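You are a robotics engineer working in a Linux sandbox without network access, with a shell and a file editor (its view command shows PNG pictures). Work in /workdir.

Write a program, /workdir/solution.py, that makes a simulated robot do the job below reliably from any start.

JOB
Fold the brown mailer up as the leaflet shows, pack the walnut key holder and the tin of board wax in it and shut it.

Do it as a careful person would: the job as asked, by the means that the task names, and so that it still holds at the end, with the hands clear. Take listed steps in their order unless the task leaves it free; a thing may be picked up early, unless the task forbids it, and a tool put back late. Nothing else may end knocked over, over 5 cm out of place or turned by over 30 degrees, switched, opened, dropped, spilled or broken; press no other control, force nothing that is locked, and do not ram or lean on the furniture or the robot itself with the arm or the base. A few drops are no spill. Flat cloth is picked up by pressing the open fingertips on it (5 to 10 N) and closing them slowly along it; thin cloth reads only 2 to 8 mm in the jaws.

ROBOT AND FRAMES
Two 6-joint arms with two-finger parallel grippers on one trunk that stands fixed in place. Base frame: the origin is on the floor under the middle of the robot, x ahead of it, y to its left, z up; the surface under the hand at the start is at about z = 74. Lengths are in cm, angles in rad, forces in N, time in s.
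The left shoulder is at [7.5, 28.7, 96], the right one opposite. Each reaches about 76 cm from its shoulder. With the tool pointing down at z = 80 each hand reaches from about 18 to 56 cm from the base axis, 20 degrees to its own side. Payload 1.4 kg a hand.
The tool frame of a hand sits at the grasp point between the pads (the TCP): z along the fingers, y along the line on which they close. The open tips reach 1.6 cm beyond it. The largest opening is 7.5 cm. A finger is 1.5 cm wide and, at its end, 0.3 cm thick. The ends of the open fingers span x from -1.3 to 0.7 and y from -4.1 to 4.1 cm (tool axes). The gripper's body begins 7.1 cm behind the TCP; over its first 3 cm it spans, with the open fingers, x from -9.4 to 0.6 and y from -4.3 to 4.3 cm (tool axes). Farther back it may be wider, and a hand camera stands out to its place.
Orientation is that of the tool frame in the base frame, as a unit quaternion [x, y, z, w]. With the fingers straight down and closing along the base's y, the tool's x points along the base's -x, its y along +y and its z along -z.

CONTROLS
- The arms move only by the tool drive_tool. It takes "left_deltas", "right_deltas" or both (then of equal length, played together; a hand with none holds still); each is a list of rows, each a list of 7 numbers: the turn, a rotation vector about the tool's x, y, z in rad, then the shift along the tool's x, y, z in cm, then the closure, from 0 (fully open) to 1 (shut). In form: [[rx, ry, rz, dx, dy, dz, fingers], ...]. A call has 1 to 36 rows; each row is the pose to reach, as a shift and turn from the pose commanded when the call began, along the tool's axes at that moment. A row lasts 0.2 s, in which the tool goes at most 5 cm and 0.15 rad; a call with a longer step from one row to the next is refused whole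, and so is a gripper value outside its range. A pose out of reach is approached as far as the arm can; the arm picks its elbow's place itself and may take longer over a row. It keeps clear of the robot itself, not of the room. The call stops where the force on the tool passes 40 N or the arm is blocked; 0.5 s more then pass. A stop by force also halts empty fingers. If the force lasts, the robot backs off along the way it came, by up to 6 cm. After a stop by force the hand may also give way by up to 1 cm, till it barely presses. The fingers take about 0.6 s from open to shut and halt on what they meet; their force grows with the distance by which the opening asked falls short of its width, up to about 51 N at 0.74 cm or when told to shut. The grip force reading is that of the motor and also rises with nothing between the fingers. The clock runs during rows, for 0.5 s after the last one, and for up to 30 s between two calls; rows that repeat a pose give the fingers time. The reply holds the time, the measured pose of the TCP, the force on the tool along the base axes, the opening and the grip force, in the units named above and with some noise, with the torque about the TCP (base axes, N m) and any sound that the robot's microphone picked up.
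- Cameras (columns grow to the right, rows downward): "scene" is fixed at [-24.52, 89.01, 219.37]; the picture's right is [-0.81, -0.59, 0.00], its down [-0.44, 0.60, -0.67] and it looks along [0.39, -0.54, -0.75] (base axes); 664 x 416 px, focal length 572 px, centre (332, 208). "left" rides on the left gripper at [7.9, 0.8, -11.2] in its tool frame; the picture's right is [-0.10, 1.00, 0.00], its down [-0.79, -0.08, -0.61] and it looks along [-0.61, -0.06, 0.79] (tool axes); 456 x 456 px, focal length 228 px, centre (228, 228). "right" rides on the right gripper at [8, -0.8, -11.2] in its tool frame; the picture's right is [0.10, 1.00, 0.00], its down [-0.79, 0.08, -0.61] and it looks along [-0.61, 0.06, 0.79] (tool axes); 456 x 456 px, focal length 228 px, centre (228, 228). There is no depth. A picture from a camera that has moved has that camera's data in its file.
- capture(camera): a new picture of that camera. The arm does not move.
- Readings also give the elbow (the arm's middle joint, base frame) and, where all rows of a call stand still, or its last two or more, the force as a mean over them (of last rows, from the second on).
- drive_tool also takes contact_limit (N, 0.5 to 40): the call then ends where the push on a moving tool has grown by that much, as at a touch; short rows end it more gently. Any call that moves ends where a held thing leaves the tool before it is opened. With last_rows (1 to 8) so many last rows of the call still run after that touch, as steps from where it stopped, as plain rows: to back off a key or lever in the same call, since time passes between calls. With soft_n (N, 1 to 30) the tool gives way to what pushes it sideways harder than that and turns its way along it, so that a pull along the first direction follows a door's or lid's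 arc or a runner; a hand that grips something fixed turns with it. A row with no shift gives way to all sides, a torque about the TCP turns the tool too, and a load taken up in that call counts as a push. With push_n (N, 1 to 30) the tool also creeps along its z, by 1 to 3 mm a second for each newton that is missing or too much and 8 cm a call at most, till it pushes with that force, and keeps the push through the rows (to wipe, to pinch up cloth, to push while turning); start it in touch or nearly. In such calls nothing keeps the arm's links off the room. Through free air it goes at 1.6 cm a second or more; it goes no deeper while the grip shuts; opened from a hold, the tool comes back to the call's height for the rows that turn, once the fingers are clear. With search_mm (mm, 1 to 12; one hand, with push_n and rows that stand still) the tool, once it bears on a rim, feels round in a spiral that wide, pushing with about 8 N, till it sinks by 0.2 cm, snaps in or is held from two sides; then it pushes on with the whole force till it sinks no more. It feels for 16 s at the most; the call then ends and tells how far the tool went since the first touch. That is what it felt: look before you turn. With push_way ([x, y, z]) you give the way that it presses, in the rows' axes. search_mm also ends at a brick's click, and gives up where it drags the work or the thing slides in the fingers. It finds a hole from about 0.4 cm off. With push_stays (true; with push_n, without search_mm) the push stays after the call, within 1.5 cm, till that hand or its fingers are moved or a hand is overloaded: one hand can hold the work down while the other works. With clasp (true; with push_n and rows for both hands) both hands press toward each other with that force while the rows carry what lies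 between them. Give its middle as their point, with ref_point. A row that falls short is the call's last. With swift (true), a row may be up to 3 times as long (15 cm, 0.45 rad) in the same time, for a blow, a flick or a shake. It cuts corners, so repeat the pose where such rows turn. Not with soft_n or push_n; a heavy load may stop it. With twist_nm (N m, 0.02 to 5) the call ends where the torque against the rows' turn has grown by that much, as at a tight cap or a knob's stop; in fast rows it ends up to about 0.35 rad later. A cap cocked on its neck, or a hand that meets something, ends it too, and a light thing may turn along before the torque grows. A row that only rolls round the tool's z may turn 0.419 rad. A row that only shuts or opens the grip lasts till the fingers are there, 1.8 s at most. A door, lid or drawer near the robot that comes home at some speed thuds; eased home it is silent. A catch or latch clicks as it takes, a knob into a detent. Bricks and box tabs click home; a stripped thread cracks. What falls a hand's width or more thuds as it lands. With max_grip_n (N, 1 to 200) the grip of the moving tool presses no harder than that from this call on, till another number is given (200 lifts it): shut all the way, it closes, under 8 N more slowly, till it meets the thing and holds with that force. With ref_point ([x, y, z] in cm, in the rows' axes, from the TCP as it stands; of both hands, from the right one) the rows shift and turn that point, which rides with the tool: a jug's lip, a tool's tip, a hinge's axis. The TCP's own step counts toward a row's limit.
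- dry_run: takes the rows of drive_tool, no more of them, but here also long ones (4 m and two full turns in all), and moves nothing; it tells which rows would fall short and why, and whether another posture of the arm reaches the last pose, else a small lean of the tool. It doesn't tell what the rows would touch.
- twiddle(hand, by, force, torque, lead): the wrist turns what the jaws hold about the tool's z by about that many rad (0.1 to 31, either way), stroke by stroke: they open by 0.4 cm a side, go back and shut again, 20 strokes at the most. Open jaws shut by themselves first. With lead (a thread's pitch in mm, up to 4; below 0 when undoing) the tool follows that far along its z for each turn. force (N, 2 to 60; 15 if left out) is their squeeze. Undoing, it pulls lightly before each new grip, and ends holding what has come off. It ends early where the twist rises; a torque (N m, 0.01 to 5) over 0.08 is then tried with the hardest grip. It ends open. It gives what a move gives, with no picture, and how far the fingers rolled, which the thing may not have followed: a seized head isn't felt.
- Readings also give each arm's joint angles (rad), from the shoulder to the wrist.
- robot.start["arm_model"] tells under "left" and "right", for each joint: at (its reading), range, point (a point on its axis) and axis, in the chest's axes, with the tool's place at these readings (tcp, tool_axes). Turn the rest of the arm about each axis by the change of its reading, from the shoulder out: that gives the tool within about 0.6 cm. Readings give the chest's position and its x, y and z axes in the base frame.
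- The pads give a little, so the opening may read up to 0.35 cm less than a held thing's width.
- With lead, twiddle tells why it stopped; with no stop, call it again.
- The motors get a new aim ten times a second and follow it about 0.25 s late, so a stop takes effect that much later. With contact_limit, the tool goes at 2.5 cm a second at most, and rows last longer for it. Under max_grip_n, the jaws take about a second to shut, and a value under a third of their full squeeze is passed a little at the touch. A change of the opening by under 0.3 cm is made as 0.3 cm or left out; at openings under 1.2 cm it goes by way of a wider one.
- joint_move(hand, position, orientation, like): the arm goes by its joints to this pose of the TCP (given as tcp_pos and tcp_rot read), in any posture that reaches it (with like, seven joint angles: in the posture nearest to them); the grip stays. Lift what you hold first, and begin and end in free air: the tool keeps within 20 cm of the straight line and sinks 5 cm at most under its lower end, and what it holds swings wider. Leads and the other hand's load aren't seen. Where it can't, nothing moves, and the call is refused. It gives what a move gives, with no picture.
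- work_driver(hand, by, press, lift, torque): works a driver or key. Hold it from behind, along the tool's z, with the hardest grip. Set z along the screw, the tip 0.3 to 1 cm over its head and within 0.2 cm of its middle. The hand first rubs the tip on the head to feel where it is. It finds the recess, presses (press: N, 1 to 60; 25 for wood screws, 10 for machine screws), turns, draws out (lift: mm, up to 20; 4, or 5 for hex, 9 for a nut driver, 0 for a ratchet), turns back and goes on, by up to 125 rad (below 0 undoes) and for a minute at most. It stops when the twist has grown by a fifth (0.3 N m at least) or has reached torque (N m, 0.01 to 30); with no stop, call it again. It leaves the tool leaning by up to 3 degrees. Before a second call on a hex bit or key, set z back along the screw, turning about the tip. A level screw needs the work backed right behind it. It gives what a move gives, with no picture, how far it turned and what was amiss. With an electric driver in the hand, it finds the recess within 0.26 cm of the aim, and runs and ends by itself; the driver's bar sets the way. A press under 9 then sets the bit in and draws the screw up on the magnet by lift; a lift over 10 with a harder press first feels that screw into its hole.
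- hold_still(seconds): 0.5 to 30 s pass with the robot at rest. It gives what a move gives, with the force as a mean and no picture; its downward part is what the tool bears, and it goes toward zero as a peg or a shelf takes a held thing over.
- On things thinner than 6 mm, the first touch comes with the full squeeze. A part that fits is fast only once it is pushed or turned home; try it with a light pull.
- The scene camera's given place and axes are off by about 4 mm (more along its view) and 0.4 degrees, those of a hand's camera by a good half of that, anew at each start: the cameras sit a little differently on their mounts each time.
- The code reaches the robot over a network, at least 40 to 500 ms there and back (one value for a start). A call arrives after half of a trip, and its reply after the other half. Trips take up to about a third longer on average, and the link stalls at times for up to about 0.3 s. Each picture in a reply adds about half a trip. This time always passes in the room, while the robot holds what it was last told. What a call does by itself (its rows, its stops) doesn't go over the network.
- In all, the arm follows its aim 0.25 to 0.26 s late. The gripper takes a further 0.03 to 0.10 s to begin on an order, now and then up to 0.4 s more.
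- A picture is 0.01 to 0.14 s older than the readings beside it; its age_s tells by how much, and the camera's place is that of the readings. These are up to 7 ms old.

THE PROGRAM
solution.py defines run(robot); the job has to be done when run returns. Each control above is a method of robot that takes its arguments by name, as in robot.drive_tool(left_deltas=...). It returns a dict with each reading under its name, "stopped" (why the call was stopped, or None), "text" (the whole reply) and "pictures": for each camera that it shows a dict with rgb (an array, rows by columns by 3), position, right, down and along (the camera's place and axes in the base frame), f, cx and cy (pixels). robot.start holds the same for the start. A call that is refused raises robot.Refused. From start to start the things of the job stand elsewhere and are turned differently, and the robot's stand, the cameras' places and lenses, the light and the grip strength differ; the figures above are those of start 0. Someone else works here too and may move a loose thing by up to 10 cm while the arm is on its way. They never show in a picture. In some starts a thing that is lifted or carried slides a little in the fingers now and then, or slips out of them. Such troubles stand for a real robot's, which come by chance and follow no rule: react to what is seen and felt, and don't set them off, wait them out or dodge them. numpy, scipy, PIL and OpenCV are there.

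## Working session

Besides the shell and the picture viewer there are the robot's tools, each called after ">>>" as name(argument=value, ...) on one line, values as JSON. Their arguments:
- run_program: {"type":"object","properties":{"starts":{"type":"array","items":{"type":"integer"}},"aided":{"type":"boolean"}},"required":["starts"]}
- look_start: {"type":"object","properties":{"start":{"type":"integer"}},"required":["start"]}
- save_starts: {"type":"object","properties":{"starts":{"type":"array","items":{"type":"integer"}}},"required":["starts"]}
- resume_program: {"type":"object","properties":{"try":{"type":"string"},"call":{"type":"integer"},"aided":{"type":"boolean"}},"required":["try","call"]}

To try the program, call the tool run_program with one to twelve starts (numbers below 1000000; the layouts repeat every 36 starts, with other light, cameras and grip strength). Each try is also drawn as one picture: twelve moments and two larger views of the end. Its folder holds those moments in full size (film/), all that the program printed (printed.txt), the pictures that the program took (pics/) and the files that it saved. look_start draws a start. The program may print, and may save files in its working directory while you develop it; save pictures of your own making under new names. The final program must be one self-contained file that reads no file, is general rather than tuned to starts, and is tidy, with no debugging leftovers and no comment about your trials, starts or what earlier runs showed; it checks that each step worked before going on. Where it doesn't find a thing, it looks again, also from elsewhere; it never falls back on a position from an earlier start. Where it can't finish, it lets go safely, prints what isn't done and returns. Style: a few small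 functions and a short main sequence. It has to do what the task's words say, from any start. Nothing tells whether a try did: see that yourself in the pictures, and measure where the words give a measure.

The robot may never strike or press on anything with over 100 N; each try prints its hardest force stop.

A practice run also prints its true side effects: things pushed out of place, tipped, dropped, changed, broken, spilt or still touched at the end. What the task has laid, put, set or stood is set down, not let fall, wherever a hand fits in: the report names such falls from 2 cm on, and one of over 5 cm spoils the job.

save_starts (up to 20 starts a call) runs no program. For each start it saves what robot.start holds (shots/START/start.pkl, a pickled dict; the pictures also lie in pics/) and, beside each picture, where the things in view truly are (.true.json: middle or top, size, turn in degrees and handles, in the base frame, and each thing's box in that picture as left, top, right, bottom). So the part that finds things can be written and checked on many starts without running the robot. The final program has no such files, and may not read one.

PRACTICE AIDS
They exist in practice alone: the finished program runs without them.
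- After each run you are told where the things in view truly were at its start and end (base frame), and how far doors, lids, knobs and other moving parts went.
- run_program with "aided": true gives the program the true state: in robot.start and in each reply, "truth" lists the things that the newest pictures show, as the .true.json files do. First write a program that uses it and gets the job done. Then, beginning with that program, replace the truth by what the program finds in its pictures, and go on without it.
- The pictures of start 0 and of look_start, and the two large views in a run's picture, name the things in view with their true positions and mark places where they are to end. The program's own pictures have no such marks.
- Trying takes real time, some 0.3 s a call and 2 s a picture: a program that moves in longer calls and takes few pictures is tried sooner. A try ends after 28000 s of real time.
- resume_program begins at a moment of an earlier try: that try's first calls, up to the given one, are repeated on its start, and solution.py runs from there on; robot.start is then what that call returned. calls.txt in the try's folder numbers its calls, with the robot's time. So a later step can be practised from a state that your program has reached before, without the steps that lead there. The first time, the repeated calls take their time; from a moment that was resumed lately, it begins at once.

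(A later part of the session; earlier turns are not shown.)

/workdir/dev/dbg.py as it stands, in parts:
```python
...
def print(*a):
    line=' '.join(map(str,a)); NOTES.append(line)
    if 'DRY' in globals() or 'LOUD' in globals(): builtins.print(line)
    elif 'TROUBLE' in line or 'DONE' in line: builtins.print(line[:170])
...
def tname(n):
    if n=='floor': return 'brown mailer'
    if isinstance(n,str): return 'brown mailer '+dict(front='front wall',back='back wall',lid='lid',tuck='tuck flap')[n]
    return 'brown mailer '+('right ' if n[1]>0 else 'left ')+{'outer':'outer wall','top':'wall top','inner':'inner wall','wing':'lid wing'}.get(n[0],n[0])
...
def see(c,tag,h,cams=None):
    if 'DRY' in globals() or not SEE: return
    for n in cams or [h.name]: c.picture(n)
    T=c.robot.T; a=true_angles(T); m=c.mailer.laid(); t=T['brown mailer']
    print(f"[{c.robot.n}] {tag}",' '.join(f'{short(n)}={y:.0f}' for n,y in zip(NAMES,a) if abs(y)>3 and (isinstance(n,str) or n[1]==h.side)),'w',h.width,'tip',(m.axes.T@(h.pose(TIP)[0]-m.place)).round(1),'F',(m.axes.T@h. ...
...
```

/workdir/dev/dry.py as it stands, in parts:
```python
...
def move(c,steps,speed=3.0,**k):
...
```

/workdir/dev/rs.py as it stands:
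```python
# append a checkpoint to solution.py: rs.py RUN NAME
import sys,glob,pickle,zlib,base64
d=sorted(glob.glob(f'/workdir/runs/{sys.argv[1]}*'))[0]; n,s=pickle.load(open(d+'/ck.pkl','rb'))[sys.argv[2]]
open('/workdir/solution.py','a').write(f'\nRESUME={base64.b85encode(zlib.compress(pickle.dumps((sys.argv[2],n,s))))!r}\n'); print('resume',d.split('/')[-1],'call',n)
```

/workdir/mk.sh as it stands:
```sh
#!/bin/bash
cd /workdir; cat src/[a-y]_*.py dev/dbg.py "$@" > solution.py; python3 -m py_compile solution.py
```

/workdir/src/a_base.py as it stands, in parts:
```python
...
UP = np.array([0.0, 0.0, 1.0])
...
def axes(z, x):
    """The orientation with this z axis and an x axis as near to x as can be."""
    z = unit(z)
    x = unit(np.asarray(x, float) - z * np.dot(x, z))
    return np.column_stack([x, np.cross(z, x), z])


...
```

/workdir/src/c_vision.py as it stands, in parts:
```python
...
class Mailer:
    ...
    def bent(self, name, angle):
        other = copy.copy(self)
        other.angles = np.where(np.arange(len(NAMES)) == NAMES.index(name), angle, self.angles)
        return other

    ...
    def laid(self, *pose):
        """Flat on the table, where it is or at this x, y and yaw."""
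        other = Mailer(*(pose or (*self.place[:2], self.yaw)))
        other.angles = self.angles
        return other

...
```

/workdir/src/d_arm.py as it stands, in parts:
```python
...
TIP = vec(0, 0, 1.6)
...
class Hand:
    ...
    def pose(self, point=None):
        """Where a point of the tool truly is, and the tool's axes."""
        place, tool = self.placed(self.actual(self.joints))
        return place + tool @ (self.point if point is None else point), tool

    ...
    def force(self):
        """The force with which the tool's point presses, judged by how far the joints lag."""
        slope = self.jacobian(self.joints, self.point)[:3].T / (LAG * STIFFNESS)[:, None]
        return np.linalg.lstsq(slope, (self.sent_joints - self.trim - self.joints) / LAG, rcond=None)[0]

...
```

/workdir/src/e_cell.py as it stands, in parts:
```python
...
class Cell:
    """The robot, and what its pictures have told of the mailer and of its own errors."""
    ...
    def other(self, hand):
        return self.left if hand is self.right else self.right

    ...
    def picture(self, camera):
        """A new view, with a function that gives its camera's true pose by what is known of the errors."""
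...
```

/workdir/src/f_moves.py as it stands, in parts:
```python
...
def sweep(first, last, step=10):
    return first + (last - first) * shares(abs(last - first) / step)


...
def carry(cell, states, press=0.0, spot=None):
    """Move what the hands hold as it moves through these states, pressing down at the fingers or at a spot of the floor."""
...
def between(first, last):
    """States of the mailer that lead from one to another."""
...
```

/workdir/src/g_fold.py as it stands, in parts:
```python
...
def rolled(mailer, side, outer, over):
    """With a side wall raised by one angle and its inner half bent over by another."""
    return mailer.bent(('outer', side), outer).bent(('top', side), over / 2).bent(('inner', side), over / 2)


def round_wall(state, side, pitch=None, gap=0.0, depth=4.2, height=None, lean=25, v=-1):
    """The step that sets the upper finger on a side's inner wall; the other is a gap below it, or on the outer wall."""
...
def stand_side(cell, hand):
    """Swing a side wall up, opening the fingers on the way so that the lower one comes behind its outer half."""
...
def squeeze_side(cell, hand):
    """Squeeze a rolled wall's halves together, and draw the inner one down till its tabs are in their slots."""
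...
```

```bash
cd /workdir && cat > exp/m1.py <<'EOF'
LOUD=True
def peek(c,tag,h,cams=None):
    [c.picture(n) for n in(h.name,c.other(h).name,'scene')]; T=c.robot.T; g=lambda n:T[tname(n)]['now']; m=c.mailer.laid(); s=h.side; at,tool=h.pose(TIP); o,t,i=g(('outer',s)),g(('top',s)),g(('inner',s)); S=lambda a:np.sin(np.radians(a))
    b=T['brown mailer']; print(c.robot.n,tag,'o %.1f t %.1f i %.1f f %.1f b %.1f fe %.0f be %.0f w %.0f u %.2f'%(o,t,i,g('front'),g('back'),g(('front ear',s)),g(('back ear',s)),g(('wing',s)),9.82+6.3*S(90-o)-.67*S(t+o-90)+6.4*S(o+t+i-270)),'gap',h.width,'tip',(m.axes.T@(at-m.place)).round(1),'F',(m.axes.T@h.force()).round(0),b['centre'],b['yaw'],'CLICK'*c.clicked)
Cell.see=peek
def roll_side(cell, hand):
    side, flat = hand.side, cell.mailer.laid()
    def step(angle):
        depth, height = np.interp(angle, (55, 90, 150), (3.7, 3.9, 4.8)), np.interp(angle, (55, 90, 150), (2.2, 2, 1.6))
        return dict(round_wall(rolled(flat, side, 90, angle), side, depth=depth, height=height), push=-np.interp(angle, (40, 90), (0, 4)) * UP, rows=2)
    on_top = round_wall(rolled(flat, side, 90, 170).bent(('inner', side), 40), side, depth=2.3, height=2.2)
    cell.move({hand: [step(a) for a in sweep(45, 95)]},1.5); cell.see('95',hand)
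    cell.move({hand: [dict(on_top, push=-force * UP, rows=5) for force in (4, 14)]},1.5); cell.see('corner',hand)
    cell.move({hand: [step(a) for a in sweep(120, 150)]}, 1.5); cell.see('rolled', hand)
def work(cell):
    hand=cell.left
    carry(cell, between(cell.mailer, cell.mailer.bent('back', 80)), 5, (0, 5.9))
    stand_side(cell, hand)
    carry(cell, [cell.mailer.bent('back', 87)], 6, (0, 5.9))
    roll_side(cell, hand)
    squeeze_side(cell, hand)
EOF
./mk.sh exp/m1.py; python3 dev/rs.py 094_start10 raised@248
```

```text
resume 094_start10 call 248
```

>>> resume_program(try="094_start10", call=248, aided=true)

```text
start 10: the program ran to its end; ended at 562 s after 32 calls; force stops 0; side effects: order box right back ear is still touched; picture: runs/095_start10/film.png
truly, at the start (base frame, cm): brown mailer middle [47.2, -4.5, 74.1], turned 47.0 degrees; walnut key holder middle [47.4, 33.0, 74.9], turned -123.0 degrees; brown mailer inside top [47.0, -4.3, 74.3], turned 47.0 degrees; tin of board wax middle [46.5, -28.8, 74.9], turned -32.0 degrees; brown mailer tuck flap middle [28.0, 13.7, 74.1], turned to -0.0 degrees (shut 90.0, open 0.0); brown mailer lid middle [34.2, 7.8, 74.1], turned to -0.0 degrees (shut 90.0, open 0.0); brown mailer right lid wing middle [41.7, 15.9, 74.1], turned to 0.0 degrees (shut 90.0, open 0.0); brown mailer left lid wing middle [26.6, -0.2, 74.1], turned to -0.0 degrees (shut 90.0, open 0.0); brown mailer back wall middle [40.7, 1.7, 74.1], turned to -0.0 degrees (shut 90.0, open 0.0); brown mailer right back ear middle [49.1, 10.4, 74.1], turned to 0.0 degrees (shut 90.0, open 0.0); brown mailer left back ear middle [32.4, -7.2, 74.1], turned to 0.0 degrees (shut 90.0, open 0.0); brown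 mailer right outer wall middle [56.2, 4.9, 74.1], turned to -0.0 degrees (shut 90.0, open 0.0); brown mailer left outer wall middle [38.3, -14.0, 74.1], turned to -0.0 degrees (shut 90.0, open 0.0); brown mailer right wall top middle [58.6, 7.5, 74.1], turned to 0.0 degrees (shut 90.0, open 0.0); brown mailer left wall top middle [35.9, -16.5, 74.1], turned to 0.0 degrees (shut 90.0, open 0.0); brown mailer right inner wall middle [60.9, 9.9, 74.1], turned to 0.0 degrees (shut 90.0, open 0.0)
truly, at the end (base frame, cm): brown mailer middle [42.1, 8.7, 74.2], turned -90.0 degrees; walnut key holder middle [38.7, 48.5, 74.9], turned 180.0 degrees; brown mailer inside top [42.5, 8.7, 74.3], turned -90.0 degrees; tin of board wax middle [46.5, -28.8, 74.9], turned -32.0 degrees; brown mailer right back ear middle [45.6, -0.9, 77.3], turned to 87.9 degrees (shut 90.0, open 0.0); brown mailer right front ear middle [38.6, -1.5, 77.4], turned to 74.4 degrees (shut 90.0, open 0.0); brown mailer right outer wall middle [42.1, -4.3, 74.2], turned to 0.6 degrees (shut 90.0, open 0.0); brown mailer left wall top middle [42.1, 18.2, 80.6], turned to 80.8 degrees (shut 90.0, open 0.0); brown mailer left front ear middle [38.7, 18.2, 77.4], turned to 89.5 degrees (shut 90.0, open 0.0); brown mailer right wall top middle [42.1, -7.8, 74.3], turned to 0.0 degrees (shut 90.0, open 0.0); brown mailer right lid wing middle [48.8, -2.3, 86.2], turned to 0.1 degrees (shut 90.0, open 0.0); brown mailer left inner wall middle [42.1, 17.8, 77.5], turned to 98.4 degrees (shut 90.0, open 0.0); brown mailer left outer wall middle [42.1, 18.6, 77.4], turned to 89.6 degrees (shut 90.0, open 0.0); brown mailer back wall middle [48.2, 8.7, 77.3], turned to 86.9 degrees (shut 90.0, open 0.0); brown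 mailer right inner wall middle [42.1, -11.2, 74.3], turned to -0.0 degrees (shut 90.0, open 0.0); brown mailer left lid wing middle [48.6, 19.7, 86.2], turned to 4.9 degrees (shut 90.0, open 0.0)
truly, parts that move: brown mailer tuck flap turns from 90 (shut) to 0 (open) degrees: -0 at the start, -0 to 0.1 on the way, 0.1 at the end; brown mailer lid turns from 90 (shut) to 0 (open) degrees: -0 at the start, -2.5 to 3.3 on the way, -1 at the end; brown mailer right lid wing turns from 90 (shut) to 0 (open) degrees: 0 at the start, 0 to 0.1 on the way, 0.1 at the end; brown mailer left lid wing turns from 90 (shut) to 0 (open) degrees: -0 at the start, -11.2 to 12.2 on the way, 4.9 at the end; brown mailer back wall turns from 90 (shut) to 0 (open) degrees: -0 at the start, -0.3 to 147.4 on the way, 86.9 at the end; brown mailer right back ear turns from 90 (shut) to 0 (open) degrees: 0 at the start, -10.5 to 151.5 on the way, 87.9 at the end; brown mailer left back ear turns from 90 (shut) to 0 (open) degrees: 0 at the start, -24.9 to 147.1 on the way, 89.5 at the end; brown mailer right outer wall turns from 90 (shut) to 0 (open) degrees: -0 at the start, -0 to 9 on the way, 0.6 at the end
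253 stood o 78.8 t 5.2 i 4.3 f 86.2 b 80.4 fe 87 be 87 w -1 u 11.30 gap 7.28 tip [-11.9  -1.    5.6] F [ 2.  1. -0.] [41.3, 7.6, 74.3] -83.0 
258 95 o 90.4 t 72.1 i 12.3 f 81.5 b 86.6 fe 94 be 87 w -8 u 2.76 gap 6.52 tip [-8.2 -0.3  4.6] F [ 3.  1. -8.] [41.4, 7.3, 74.1] -83.0 
262 corner o 87.9 t 89.0 i 43.0 f 83.6 b 86.6 fe 89 be 87 w -9 u 4.47 gap 4.2 tip [-7.9 -0.3  4. ] F [ -4.  -2. -12.] [41.4, 7.3, 74.1] -83.0 
267 rolled o 89.0 t 92.1 i 71.1 f 84.5 b 86.5 fe 89 be 87 w 1 u 7.30 gap 3.36 tip [-8.1 -1.2  1.8] F [ -0.   2. -10.] [41.6, 7.6, 74.1] -85.0 
272 shut o 90.0 t 69.1 i 111.0 f 84.6 b 86.5 fe 90 be 90 w 5 u 9.21 gap 0.86 tip [-8.9 -0.5  2.4] F [-0.  1. -4.] [42.3, 8.3, 74.1] -90.0 
   SOUND 273 heard: click, click
276 pressed o 89.7 t 80.4 i 99.9 f 86.8 b 86.4 fe 90 be 90 w 5 u 9.19 gap 1.01 tip [-9.  -1.   1.5] F [ -1.  -3. -13.] [42.1, 8.4, 74.1] -90.0 CLICK
[280] squeezed: [42.2  8.2  0.2] -91 t0 true [42.1  8.7  0.2] -90 t1 q[190   4] Rfe=74/74 Lt=90/81 Li=90/98 Lw=-5/5 | tip [-10.1  -5.2   8.9] F [ 1.  1. -1.] w 3.97
DONE
```

```bash
cd /workdir && ls -t exp | tr '\n' ' '; grep -h "max_grip_n\|for g" exp/k*.py exp/e*.py exp/f*.py | cut -c1-220 | sort -u | head -30; for r in 078 079 080 081 082 083 084 085 086 087 088 089; do echo "== $r"; cut -c1-110 runs/${r}*/notes.txt | head -9; done | head -90
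```

```text
m1.py g4.py k12.py k11.py k10.py peek.py k9.py k8.py k7.py k6.py k5.py k4.py k3.py k2.py k1.py loud.py w2.py w1.py g3.py g2.py g1.py f1.py f3.py f2.py e8.py e6.py e7.py e5.py e4.py e3.py e1.py e2.py         c.move({H:[dict(at=m.at(u,-5.15,3),tool=R,point=(0,s*3.75,1.6),gap=7.5,rows=5)]},max_grip_n=200); look()
        c.move({H:[dict(at=m.at(u,-5.7,3),tool=R,point=(cx,s*g/2,1.6),gap=g,rows=5)]},max_grip_n=200); look()
        c.move({H:[dict(gap=0,at=H.aimed()[0]+m.way(0,.25,0),push=P,rows=2)]},max_grip_n=16); print(st())
        c.move({H:[dict(gap=0,point=(0,s*(w/2+.2),1.6),at=m.at(u,-5.6,.15),push=P,rows=5)]},max_grip_n=8); a0=look(); b=st()
        c.move({H:[dict(gap=0,push=P,rows=2)]},max_grip_n=G); look(); b=st()
        c.move({H:[dict(gap=0,rows=4)]},max_grip_n=15)
        c.move({H:[dict(gap=6,rows=3)]},max_grip_n=200); rest=look()
        c.move({H:[dict(gap=7.5,rows=4),dict(at=H.aimed()[0]+[0,0,2])]},max_grip_n=200); H.trim[:]=0
        c.move({H:[dict(gap=7.5,rows=4),dict(at=H.aimed()[0]+[0,0,3])]},max_grip_n=200); H.trim[:]=0; rest=look(); print(' rest',rest)
        c.move({H:[dict(gap=g,point=(0,s*(g/2+.2),1.6),at=p+[0,0,.6],rows=4)]},max_grip_n=200)
        c.move({H:[dict(tool=turn(ax,45 if lean else 30)@R,push=P)]},1,max_grip_n=10); print(' up',look(),st())
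        c.move({hand:[dict(push=-19*UP,rows=5)]},1.5,max_grip_n=14); peek(c,'grip 14',hand)
        c.move({hand:[dict(rows=4),low(2,1.2),low(2,2.2),low(0,2.2)]},max_grip_n=200); peek(c,'regrip',hand)
        c.move({hand:[dict(rows=4)]},max_grip_n=grip); peek(c,f'grip {grip}',hand)
        c.move({hand:[low(gap,2)]},max_grip_n=200); peek(c,f'gap {gap}',hand)
        if not c.clicked: c.move({hand:[dict(rows=3)]},1.5,max_grip_n=g); peek(c,f'shut {g}',hand)
    c.move({H:[dict(at=m.at(u,-5.3,3),tool=R,point=(0,s*3.75,1.6),gap=7.5,rows=5)]},max_grip_n=200); look()
    c.move({H:[dict(gap=0,push=P,rows=2)]},max_grip_n=10); look('pinch')
    c.move({H:[dict(gap=0,push=P,rows=2)]},max_grip_n=16)
    c.move({H:[dict(gap=6,rows=3)]},max_grip_n=200); print('rest',look())
    c.move({H:[dict(gap=7.5,rows=4),dict(at=H.aimed()[0]+[0,0,4])]},max_grip_n=200); H.trim[:]=0
    c.move({H:[dict(gap=7.5,rows=4)]},max_grip_n=200); H.trim[:]=0
    c.move({hand:[dict(at=at,tool=tool,rows=5)]},max_grip_n=12)
    c.move({hand:[dict(at=at,tool=tool,rows=5)]},max_grip_n=15); peek(c,'grip',hand)
    c.move({hand:[dict(at=at,tool=turn(flat.way(1,0,0),12)@tool,rows=6)],o:[backed(st(70),6),dict(at=flat.at(6,-4,14),tool=slanted(flat,1,0,50))]},max_grip_n=25); peek(c,'back',hand)
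    c.move({hand:[dict(low(1.9,2,10),gap=0,rows=8)]},max_grip_n=6); peek(c,'grip 6',hand)
    c.move({hand:[dict(rows=4)]},max_grip_n=3); peek(c,'grip 3',hand)
    c.move({hand:[dict(rows=4)]},max_grip_n=4)
    c.move({hand:low[1:]},1.5,max_grip_n=10); peek(c,'shut 10',hand)
    c.move({hand:low[1:]},1.5,max_grip_n=6); peek(c,'shut',hand)
== 078
285 shut o 90.0 t 67.9 i 112.1 f 84.5 b 91.3 fe 90 be 90 w 0.86 [-9.1 -0.4  2.2] [ 0.  2. -7.] False
287 grip 3 o 90.1 t 67.7 i 112.2 f 84.5 b 91.3 fe 90 be 90 w 0.93 [-9.1 -0.4  2.2] [ 0.  2. -6.] False
289 press 19 o 90.1 t 67.4 i 112.5 f 84.5 b 91.2 fe 90 be 90 w 0.99 [-9.3 -1.8  0.5] [-1. -3. -9.] False
291 regrip o 90.3 t 61.3 i 118.4 f 84.4 b 91.3 fe 90 be 90 w 0.83 [-9.7 -1.8  1.4] [0. 1. 1.] False
293 grip 6 o 90.4 t 61.3 i 118.4 f 84.4 b 91.3 fe 90 be 90 w 0.9 [-9.8 -1.8  1.4] [0. 0. 1.] False
295 press 24 o 90.3 t 63.3 i 116.5 f 84.3 b 91.2 fe 90 be 90 w 0.93 [-9.7 -2.8  0.5] [ -1.  -3. -13.] False
297 regrip o 90.4 t 60.2 i 119.4 f 84.3 b 91.3 fe 90 be 90 w 0.83 [-10.1  -2.4   1.2] [1. 1. 1.] False
299 grip 10 o 90.4 t 60.1 i 119.4 f 84.3 b 91.4 fe 90 be 90 w 0.9 [-10.1  -2.4   1.2] [1. 1. 1.] False
301 press 30 o 90.3 t 61.6 i 118.1 f 84.3 b 91.3 fe 90 be 90 w 0.9 [-10.   -2.7   0.9] [ -1.  -2. -21.] False
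== 079
286 gap 1.4 o 89.9 t 66.9 i 110.3 f 84.5 b 91.3 fe 90 be 88 w 1.47 [-9.1 -0.6  2.1] [ 0. -1.  3.] tilt -1 Fals
288 gap 2.2 o 89.3 t 64.2 i 105.0 f 84.5 b 91.3 fe 89 be 88 w 2.18 [-8.8 -0.9  2. ] [-0.  0. -1.] tilt -1 Fals
290 gap 3.2 o 88.6 t 60.9 i 99.5 f 84.5 b 91.3 fe 89 be 88 w 3.17 [-8.4 -1.1  2. ] [-0.  0. -1.] tilt -1 False
292 tilt o 89.0 t 59.8 i 104.9 f 84.5 b 91.3 fe 89 be 88 w 3.17 [-9.1 -1.4  1.9] [-0.  0.  2.] tilt -10 False
294 grip 6 o 89.7 t 61.1 i 111.5 f 84.5 b 91.3 fe 90 be 88 w 1.57 [-9.4 -1.2  1.9] [-2. -1.  5.] tilt -11 Fals
296 press o 89.7 t 62.8 i 110.2 f 84.5 b 91.3 fe 90 be 88 w 1.57 [-9.4 -1.3  1.9] [ -2.  -2. -12.] tilt -11 Fa
298 grip 14 o 89.7 t 63.5 i 109.7 f 84.5 b 91.3 fe 90 be 88 w 1.54 [-9.4 -1.3  1.8] [ -2.  -2. -12.] tilt -11 
DONE
== 080
286 grip o 90.1 t 67.7 i 112.3 f 84.5 b 91.4 fe 90 be 88 w 0.9 [-9.  -0.5  2.2] [-0. -1.  4.] tilt -1 False
288 tilt 6 o 90.4 t 67.9 i 112.1 f 84.5 b 91.3 fe 90 be 88 w 0.96 [-8.9 -0.4  2.2] [-1. -1. -1.] tilt 3 False
290 tilt 12 o 90.4 t 68.5 i 111.5 f 84.5 b 91.3 fe 90 be 88 w 1.25 [-9.1 -0.4  2.2] [-1. -1.  2.] tilt 8 False
292 tilt 18 o 90.4 t 69.1 i 110.9 f 84.5 b 91.2 fe 90 be 88 w 1.63 [-9.2 -0.4  2.1] [-1. -2.  4.] tilt 12 Fals
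294 tilt 24 o 90.4 t 69.7 i 110.3 f 84.5 b 91.2 fe 90 be 88 w 2.08 [-9.4 -0.4  2.1] [-1. -2.  5.] tilt 17 Fals
DONE
== 081
284 95 o 90.2 t 67.3 i 19.7 f 84.5 b 91.5 fe 90 be 90 w 6.5 [-8.2 -0.2  4.7] [ 4.  1. -9.] tilt -36 False
4.074725778542053
286 corner o 87.5 t 82.2 i 29.9 f 84.5 b 91.2 fe 89 be 89 w 3.9 [-7.9 -0.1  4.6] [-4. -2. -2.] tilt -39 False
288 push 12 o 87.6 t 88.1 i 44.7 f 84.5 b 91.2 fe 89 be 89 w 4.03 [-8.2 -0.3  3.9] [ -3.  -2. -10.] tilt -38 F
290 push 20 o 88.4 t 94.8 i 41.7 f 84.5 b 91.2 fe 89 be 90 w 4.1 [-8.1 -0.4  3.7] [ -4.  -2. -17.] tilt -38 Fa
292 push 28 o 88.6 t 97.5 i 41.5 f 84.5 b 91.2 fe 89 be 90 w 4.13 [-7.8 -0.7  3.3] [ -7.  -3. -22.] tilt -38 F
294 150 o 89.1 t 98.1 i 62.9 f 86.1 b 91.2 fe 90 be 90 w 3.42 [-8.  -1.8  1.4] [-1.  1. -7.] tilt -13 False
297 gap 3 o 89.0 t 97.6 i 60.0 f 86.1 b 91.1 fe 89 be 90 w 3.07 [-8.1 -0.9  1.7] [-1. -1.  1.] tilt -2 False
299 shut o 89.1 t 95.2 i 66.7 f 86.1 b 91.1 fe 89 be 90 w 2.5 [-8.4 -0.7  1.7] [-1. -0.  0.] tilt -3 False
== 082
284 95 o 90.2 t 67.5 i 19.7 f 84.5 b 91.4 fe 90 be 90 w 6.5 [-8.3 -0.1  4.6] [ 4.  2. -9.] tilt -36 False
4.074725778542053
286 corner o 86.7 t 90.0 i 18.5 f 84.5 b 91.3 fe 89 be 89 w 4.16 [-8.  -0.1  4.5] [-4. -2. -3.] tilt -39 False
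288 push 14 o 87.6 t 88.8 i 44.4 f 84.5 b 91.2 fe 89 be 89 w 4.19 [-8.3 -0.2  3.8] [ -3.  -2. -11.] tilt -38 F
291 150 o 89.1 t 97.6 i 63.6 f 86.0 b 91.2 fe 89 be 90 w 3.42 [-8.2 -1.7  1.5] [ 0.  2. -8.] tilt -13 False
294 gap 3 o 89.0 t 97.6 i 60.4 f 86.0 b 91.1 fe 89 be 90 w 3.07 [-8.1 -0.9  1.7] [-1. -0. -1.] tilt -2 False
296 shut 10 o 89.0 t 89.6 i 74.6 f 86.0 b 91.1 fe 89 be 90 w 2.27 [-8.4 -0.7  1.8] [-2. -0.  1.] tilt -3 False
298 shut 16 o 89.0 t 87.4 i 77.7 f 86.0 b 91.1 fe 89 be 90 w 2.18 [-8.5 -0.7  1.8] [-1. -0.  0.] tilt -3 False
300 shut 25 o 89.7 t 69.8 i 105.8 f 86.0 b 91.1 fe 90 be 90 w 1.38 [-8.8 -0.7  1.8] [-1. -1.  1.] tilt -3 Fals
== 083
285 150 o 88.9 t 71.9 i 93.9 f 84.5 b 91.3 fe 89 be 90 w 3.39 [-8.5 -1.8  1.2] [-0.  0. -3.] tilt -12 False
287 gap 3 o 88.9 t 70.8 i 94.1 f 84.5 b 91.3 fe 89 be 90 w 3.01 [-8.1 -1.6  1.3] [-1.  0.  1.] tilt -2 False
289 gap 1.4 o 89.7 t 69.8 i 105.9 f 84.5 b 91.3 fe 90 be 90 w 1.41 [-8.7 -1.2  1.4] [-1.  0.  0.] tilt -2 Fals
291 tilt 4 o 89.8 t 69.4 i 107.2 f 84.5 b 91.3 fe 90 be 90 w 1.41 [-8.8 -1.   1.5] [-2. -0.  1.] tilt 1 False
293 tilt 8 o 89.9 t 69.1 i 109.8 f 84.5 b 91.3 fe 90 be 90 w 1.41 [-9.1 -0.6  1.6] [-1. -1.  1.] tilt 5 False
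295 tilt 12 o 90.4 t 66.8 i 113.1 f 84.5 b 91.3 fe 90 be 90 w 1.31 [-9.1 -0.7  1.7] [-2. -2.  5.] tilt 7 False
297 tilt 16 o 90.4 t 66.5 i 113.4 f 84.5 b 91.3 fe 90 be 90 w 1.41 [-9.2 -0.5  1.8] [-2. -3. 10.] tilt 9 False
299 tilt 20 o 90.4 t 65.6 i 114.3 f 84.5 b 91.4 fe 90 be 90 w 1.66 [-9.3 -0.4  2. ] [-2. -3.  9.] tilt 13 Fals
DONE
== 084
285 150 o 89.0 t 83.9 i 82.3 f 84.7 b 91.2 fe 89 be 90 w 3.42 [-8.2 -2.   1.1] [-1. -0. -1.] tilt -12 False
287 gap 3 o 89.0 t 83.4 i 83.4 f 84.7 b 91.2 fe 89 be 90 w 3.01 [-8.2 -1.5  1.1] [-1.  0.  1.] tilt -1 False
290 gap 1.4 o 89.7 t 69.5 i 107.2 f 84.7 b 91.3 fe 90 be 90 w 1.28 [-8.9 -0.9  1.2] [-1. -1.  3.] tilt -2 Fals
292 tilt 4 o 89.8 t 69.5 i 108.0 f 84.7 b 91.3 fe 90 be 90 w 1.25 [-8.8 -1.   1.2] [-2. -2.  2.] tilt 0 False
294 tilt 8 o 90.0 t 69.4 i 110.6 f 84.7 b 91.3 fe 90 be 90 w 1.25 [-9.  -1.1  1.3] [-2. -2.  3.] tilt 3 False
296 tilt 11 o 90.0 t 69.4 i 110.7 f 84.7 b 91.3 fe 90 be 90 w 1.34 [-9.  -1.1  1.2] [-2. -2.  5.] tilt 6 False
298 tilt 14 o 90.4 t 69.3 i 110.7 f 84.7 b 91.3 fe 90 be 90 w 1.38 [-9.1 -1.1  1.3] [-2. -3.  7.] tilt 8 False
300 tilt 18 o 90.4 t 69.1 i 110.9 f 84.7 b 91.2 fe 90 be 90 w 1.28 [-9.  -0.9  1.5] [-2. -4. 13.] tilt 9 False
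DONE
== 085
286 free o 90.0 t 68.4 i 111.6 f 84.5 b 91.3 fe 90 be 88 w 0.83 [-9.3 -0.4  2.2] [ 1.  2. -7.] tilt -0 False
289 grip 3 o 90.0 t 68.2 i 111.8 f 84.5 b 91.3 fe 90 be 88 w 0.9 [-9.4 -0.5  2.2] [ 1.  2. -5.] tilt -1 False
291 front o 90.0 t 68.1 i 111.8 f 88.0 b 91.3 fe 90 be 88 w 0.9 [-9.4 -0.5  2.2] [ 1.  1. -5.] tilt -1 False
293 front+ o 90.1 t 67.7 i 112.2 f 90.4 b 91.3 fe 90 be 88 w 0.96 [-9.7 -0.3  2.2] [ 1.  1. -5.] tilt -0 False
295 press o 90.1 t 67.3 i 112.6 f 91.2 b 91.3 fe 90 be 88 w 1.06 [-10.1  -2.1   0.5] [ -0.  -2. -11.] tilt 0 F
[297] TROUBLE right hand out of reach, approached as far as the arm can: row 10 (row 10: the arm would meet th
[300] end: [40.8  8.2  0.2] -91 t0 true [39.8  9.1  0.5] -91 t1 q[108  20] back=91/83 Rfe=80/81 Rbe=88/78 Lo=8
== 086
289 front o 90.1 t 67.9 i 112.0 f 90.0 b 91.3 fe 90 be 88 w 0.93 [-9.6 -0.4  2.2] [ 1.  2. -5.] tilt -0 False
[291] TROUBLE left hand out of reach, approached as far as the arm can: row 3 (row 3: the arm would meet the o
[294] end: [40.8  8.2  0.2] -91 t0 true [40.9  8.5  0.2] -91 t0 q[108  20] Rfe=80/81 Rbe=88/78 Lo=80/90 Lt=22/
== 087
284 150 o 89.1 t 94.0 i 68.4 f 85.1 b 91.2 u 7.22 w 3.46 z 1.7 tilt -13 
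287 gap 3 o 89.1 t 94.6 i 66.2 f 85.3 b 91.2 u 7.05 w 2.98 z 1.7 tilt -2 
290 gap 1.4 o 89.9 t 69.4 i 109.1 f 85.3 b 91.3 u 9.03 w 1.41 z 1.6 tilt -1 
292 tilt 3 o 89.8 t 69.6 i 107.9 f 85.3 b 91.3 u 8.91 w 1.44 z 1.3 tilt 1 
294 tilt 4 o 89.8 t 69.5 i 107.9 f 85.3 b 91.3 u 8.90 w 1.44 z 1.2 tilt 1 
296 tilt 5 o 89.8 t 69.5 i 107.9 f 85.3 b 91.3 u 8.90 w 1.44 z 1.2 tilt 2 
298 tilt 6 o 89.8 t 69.5 i 107.9 f 85.3 b 91.3 u 8.90 w 1.44 z 1.2 tilt 2 
300 tilt 7 o 89.8 t 69.5 i 107.9 f 85.3 b 91.3 u 8.90 w 1.44 z 1.2 tilt 3 
302 tilt 8 o 89.9 t 69.6 i 109.9 f 85.3 b 91.3 u 9.14 w 1.47 z 1.0 tilt 5 
== 088
282 stood o 88.1 t 6.6 i 5.8 f 84.5 b 80.8 u 8.81 w 7.3 z 7.5 tilt -46 
```

```bash
cd /workdir && wc -l src/*.py && cat mk.sh && ls exp runs | tail -60
```

```text
   57 src/a_base.py
   94 src/b_model.py
  204 src/c_vision.py
   59 src/c_wares.py
  194 src/d_arm.py
  213 src/e_cell.py
  171 src/f_moves.py
  365 src/g_fold.py
  111 src/h_pack.py
  121 src/i_lid.py
   97 src/j_job.py
 1686 total
#!/bin/bash
cd /workdir; cat src/[a-y]_*.py dev/dbg.py "$@" > solution.py; python3 -m py_compile solution.py
052_start9
053_start9
054_start9
055_start9
056_start9
057_start9
058_start9
059_start9
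060_start9
061_start9
062_start9
063_start9
064_start9
065_start21
065_start4
065_start5
066_start4
067_start4
068_start4
069_start4
070_start4
071_start4
072_start4
073_start4
074_start4
075_start4
076_start21
076_start33
076_start5
076_start6
077_start21
077_start33
077_start5
077_start6
078_start21
079_start21
080_start21
081_start21
082_start21
083_start21
084_start21
085_start21
086_start21
087_start21
088_start21
089_start21
090_start1
090_start21
090_start33
090_start6
091_start6
092_start6
093_start6
094_start10
094_start13
094_start2
094_start26
094_start27
094_start33
095_start10
```

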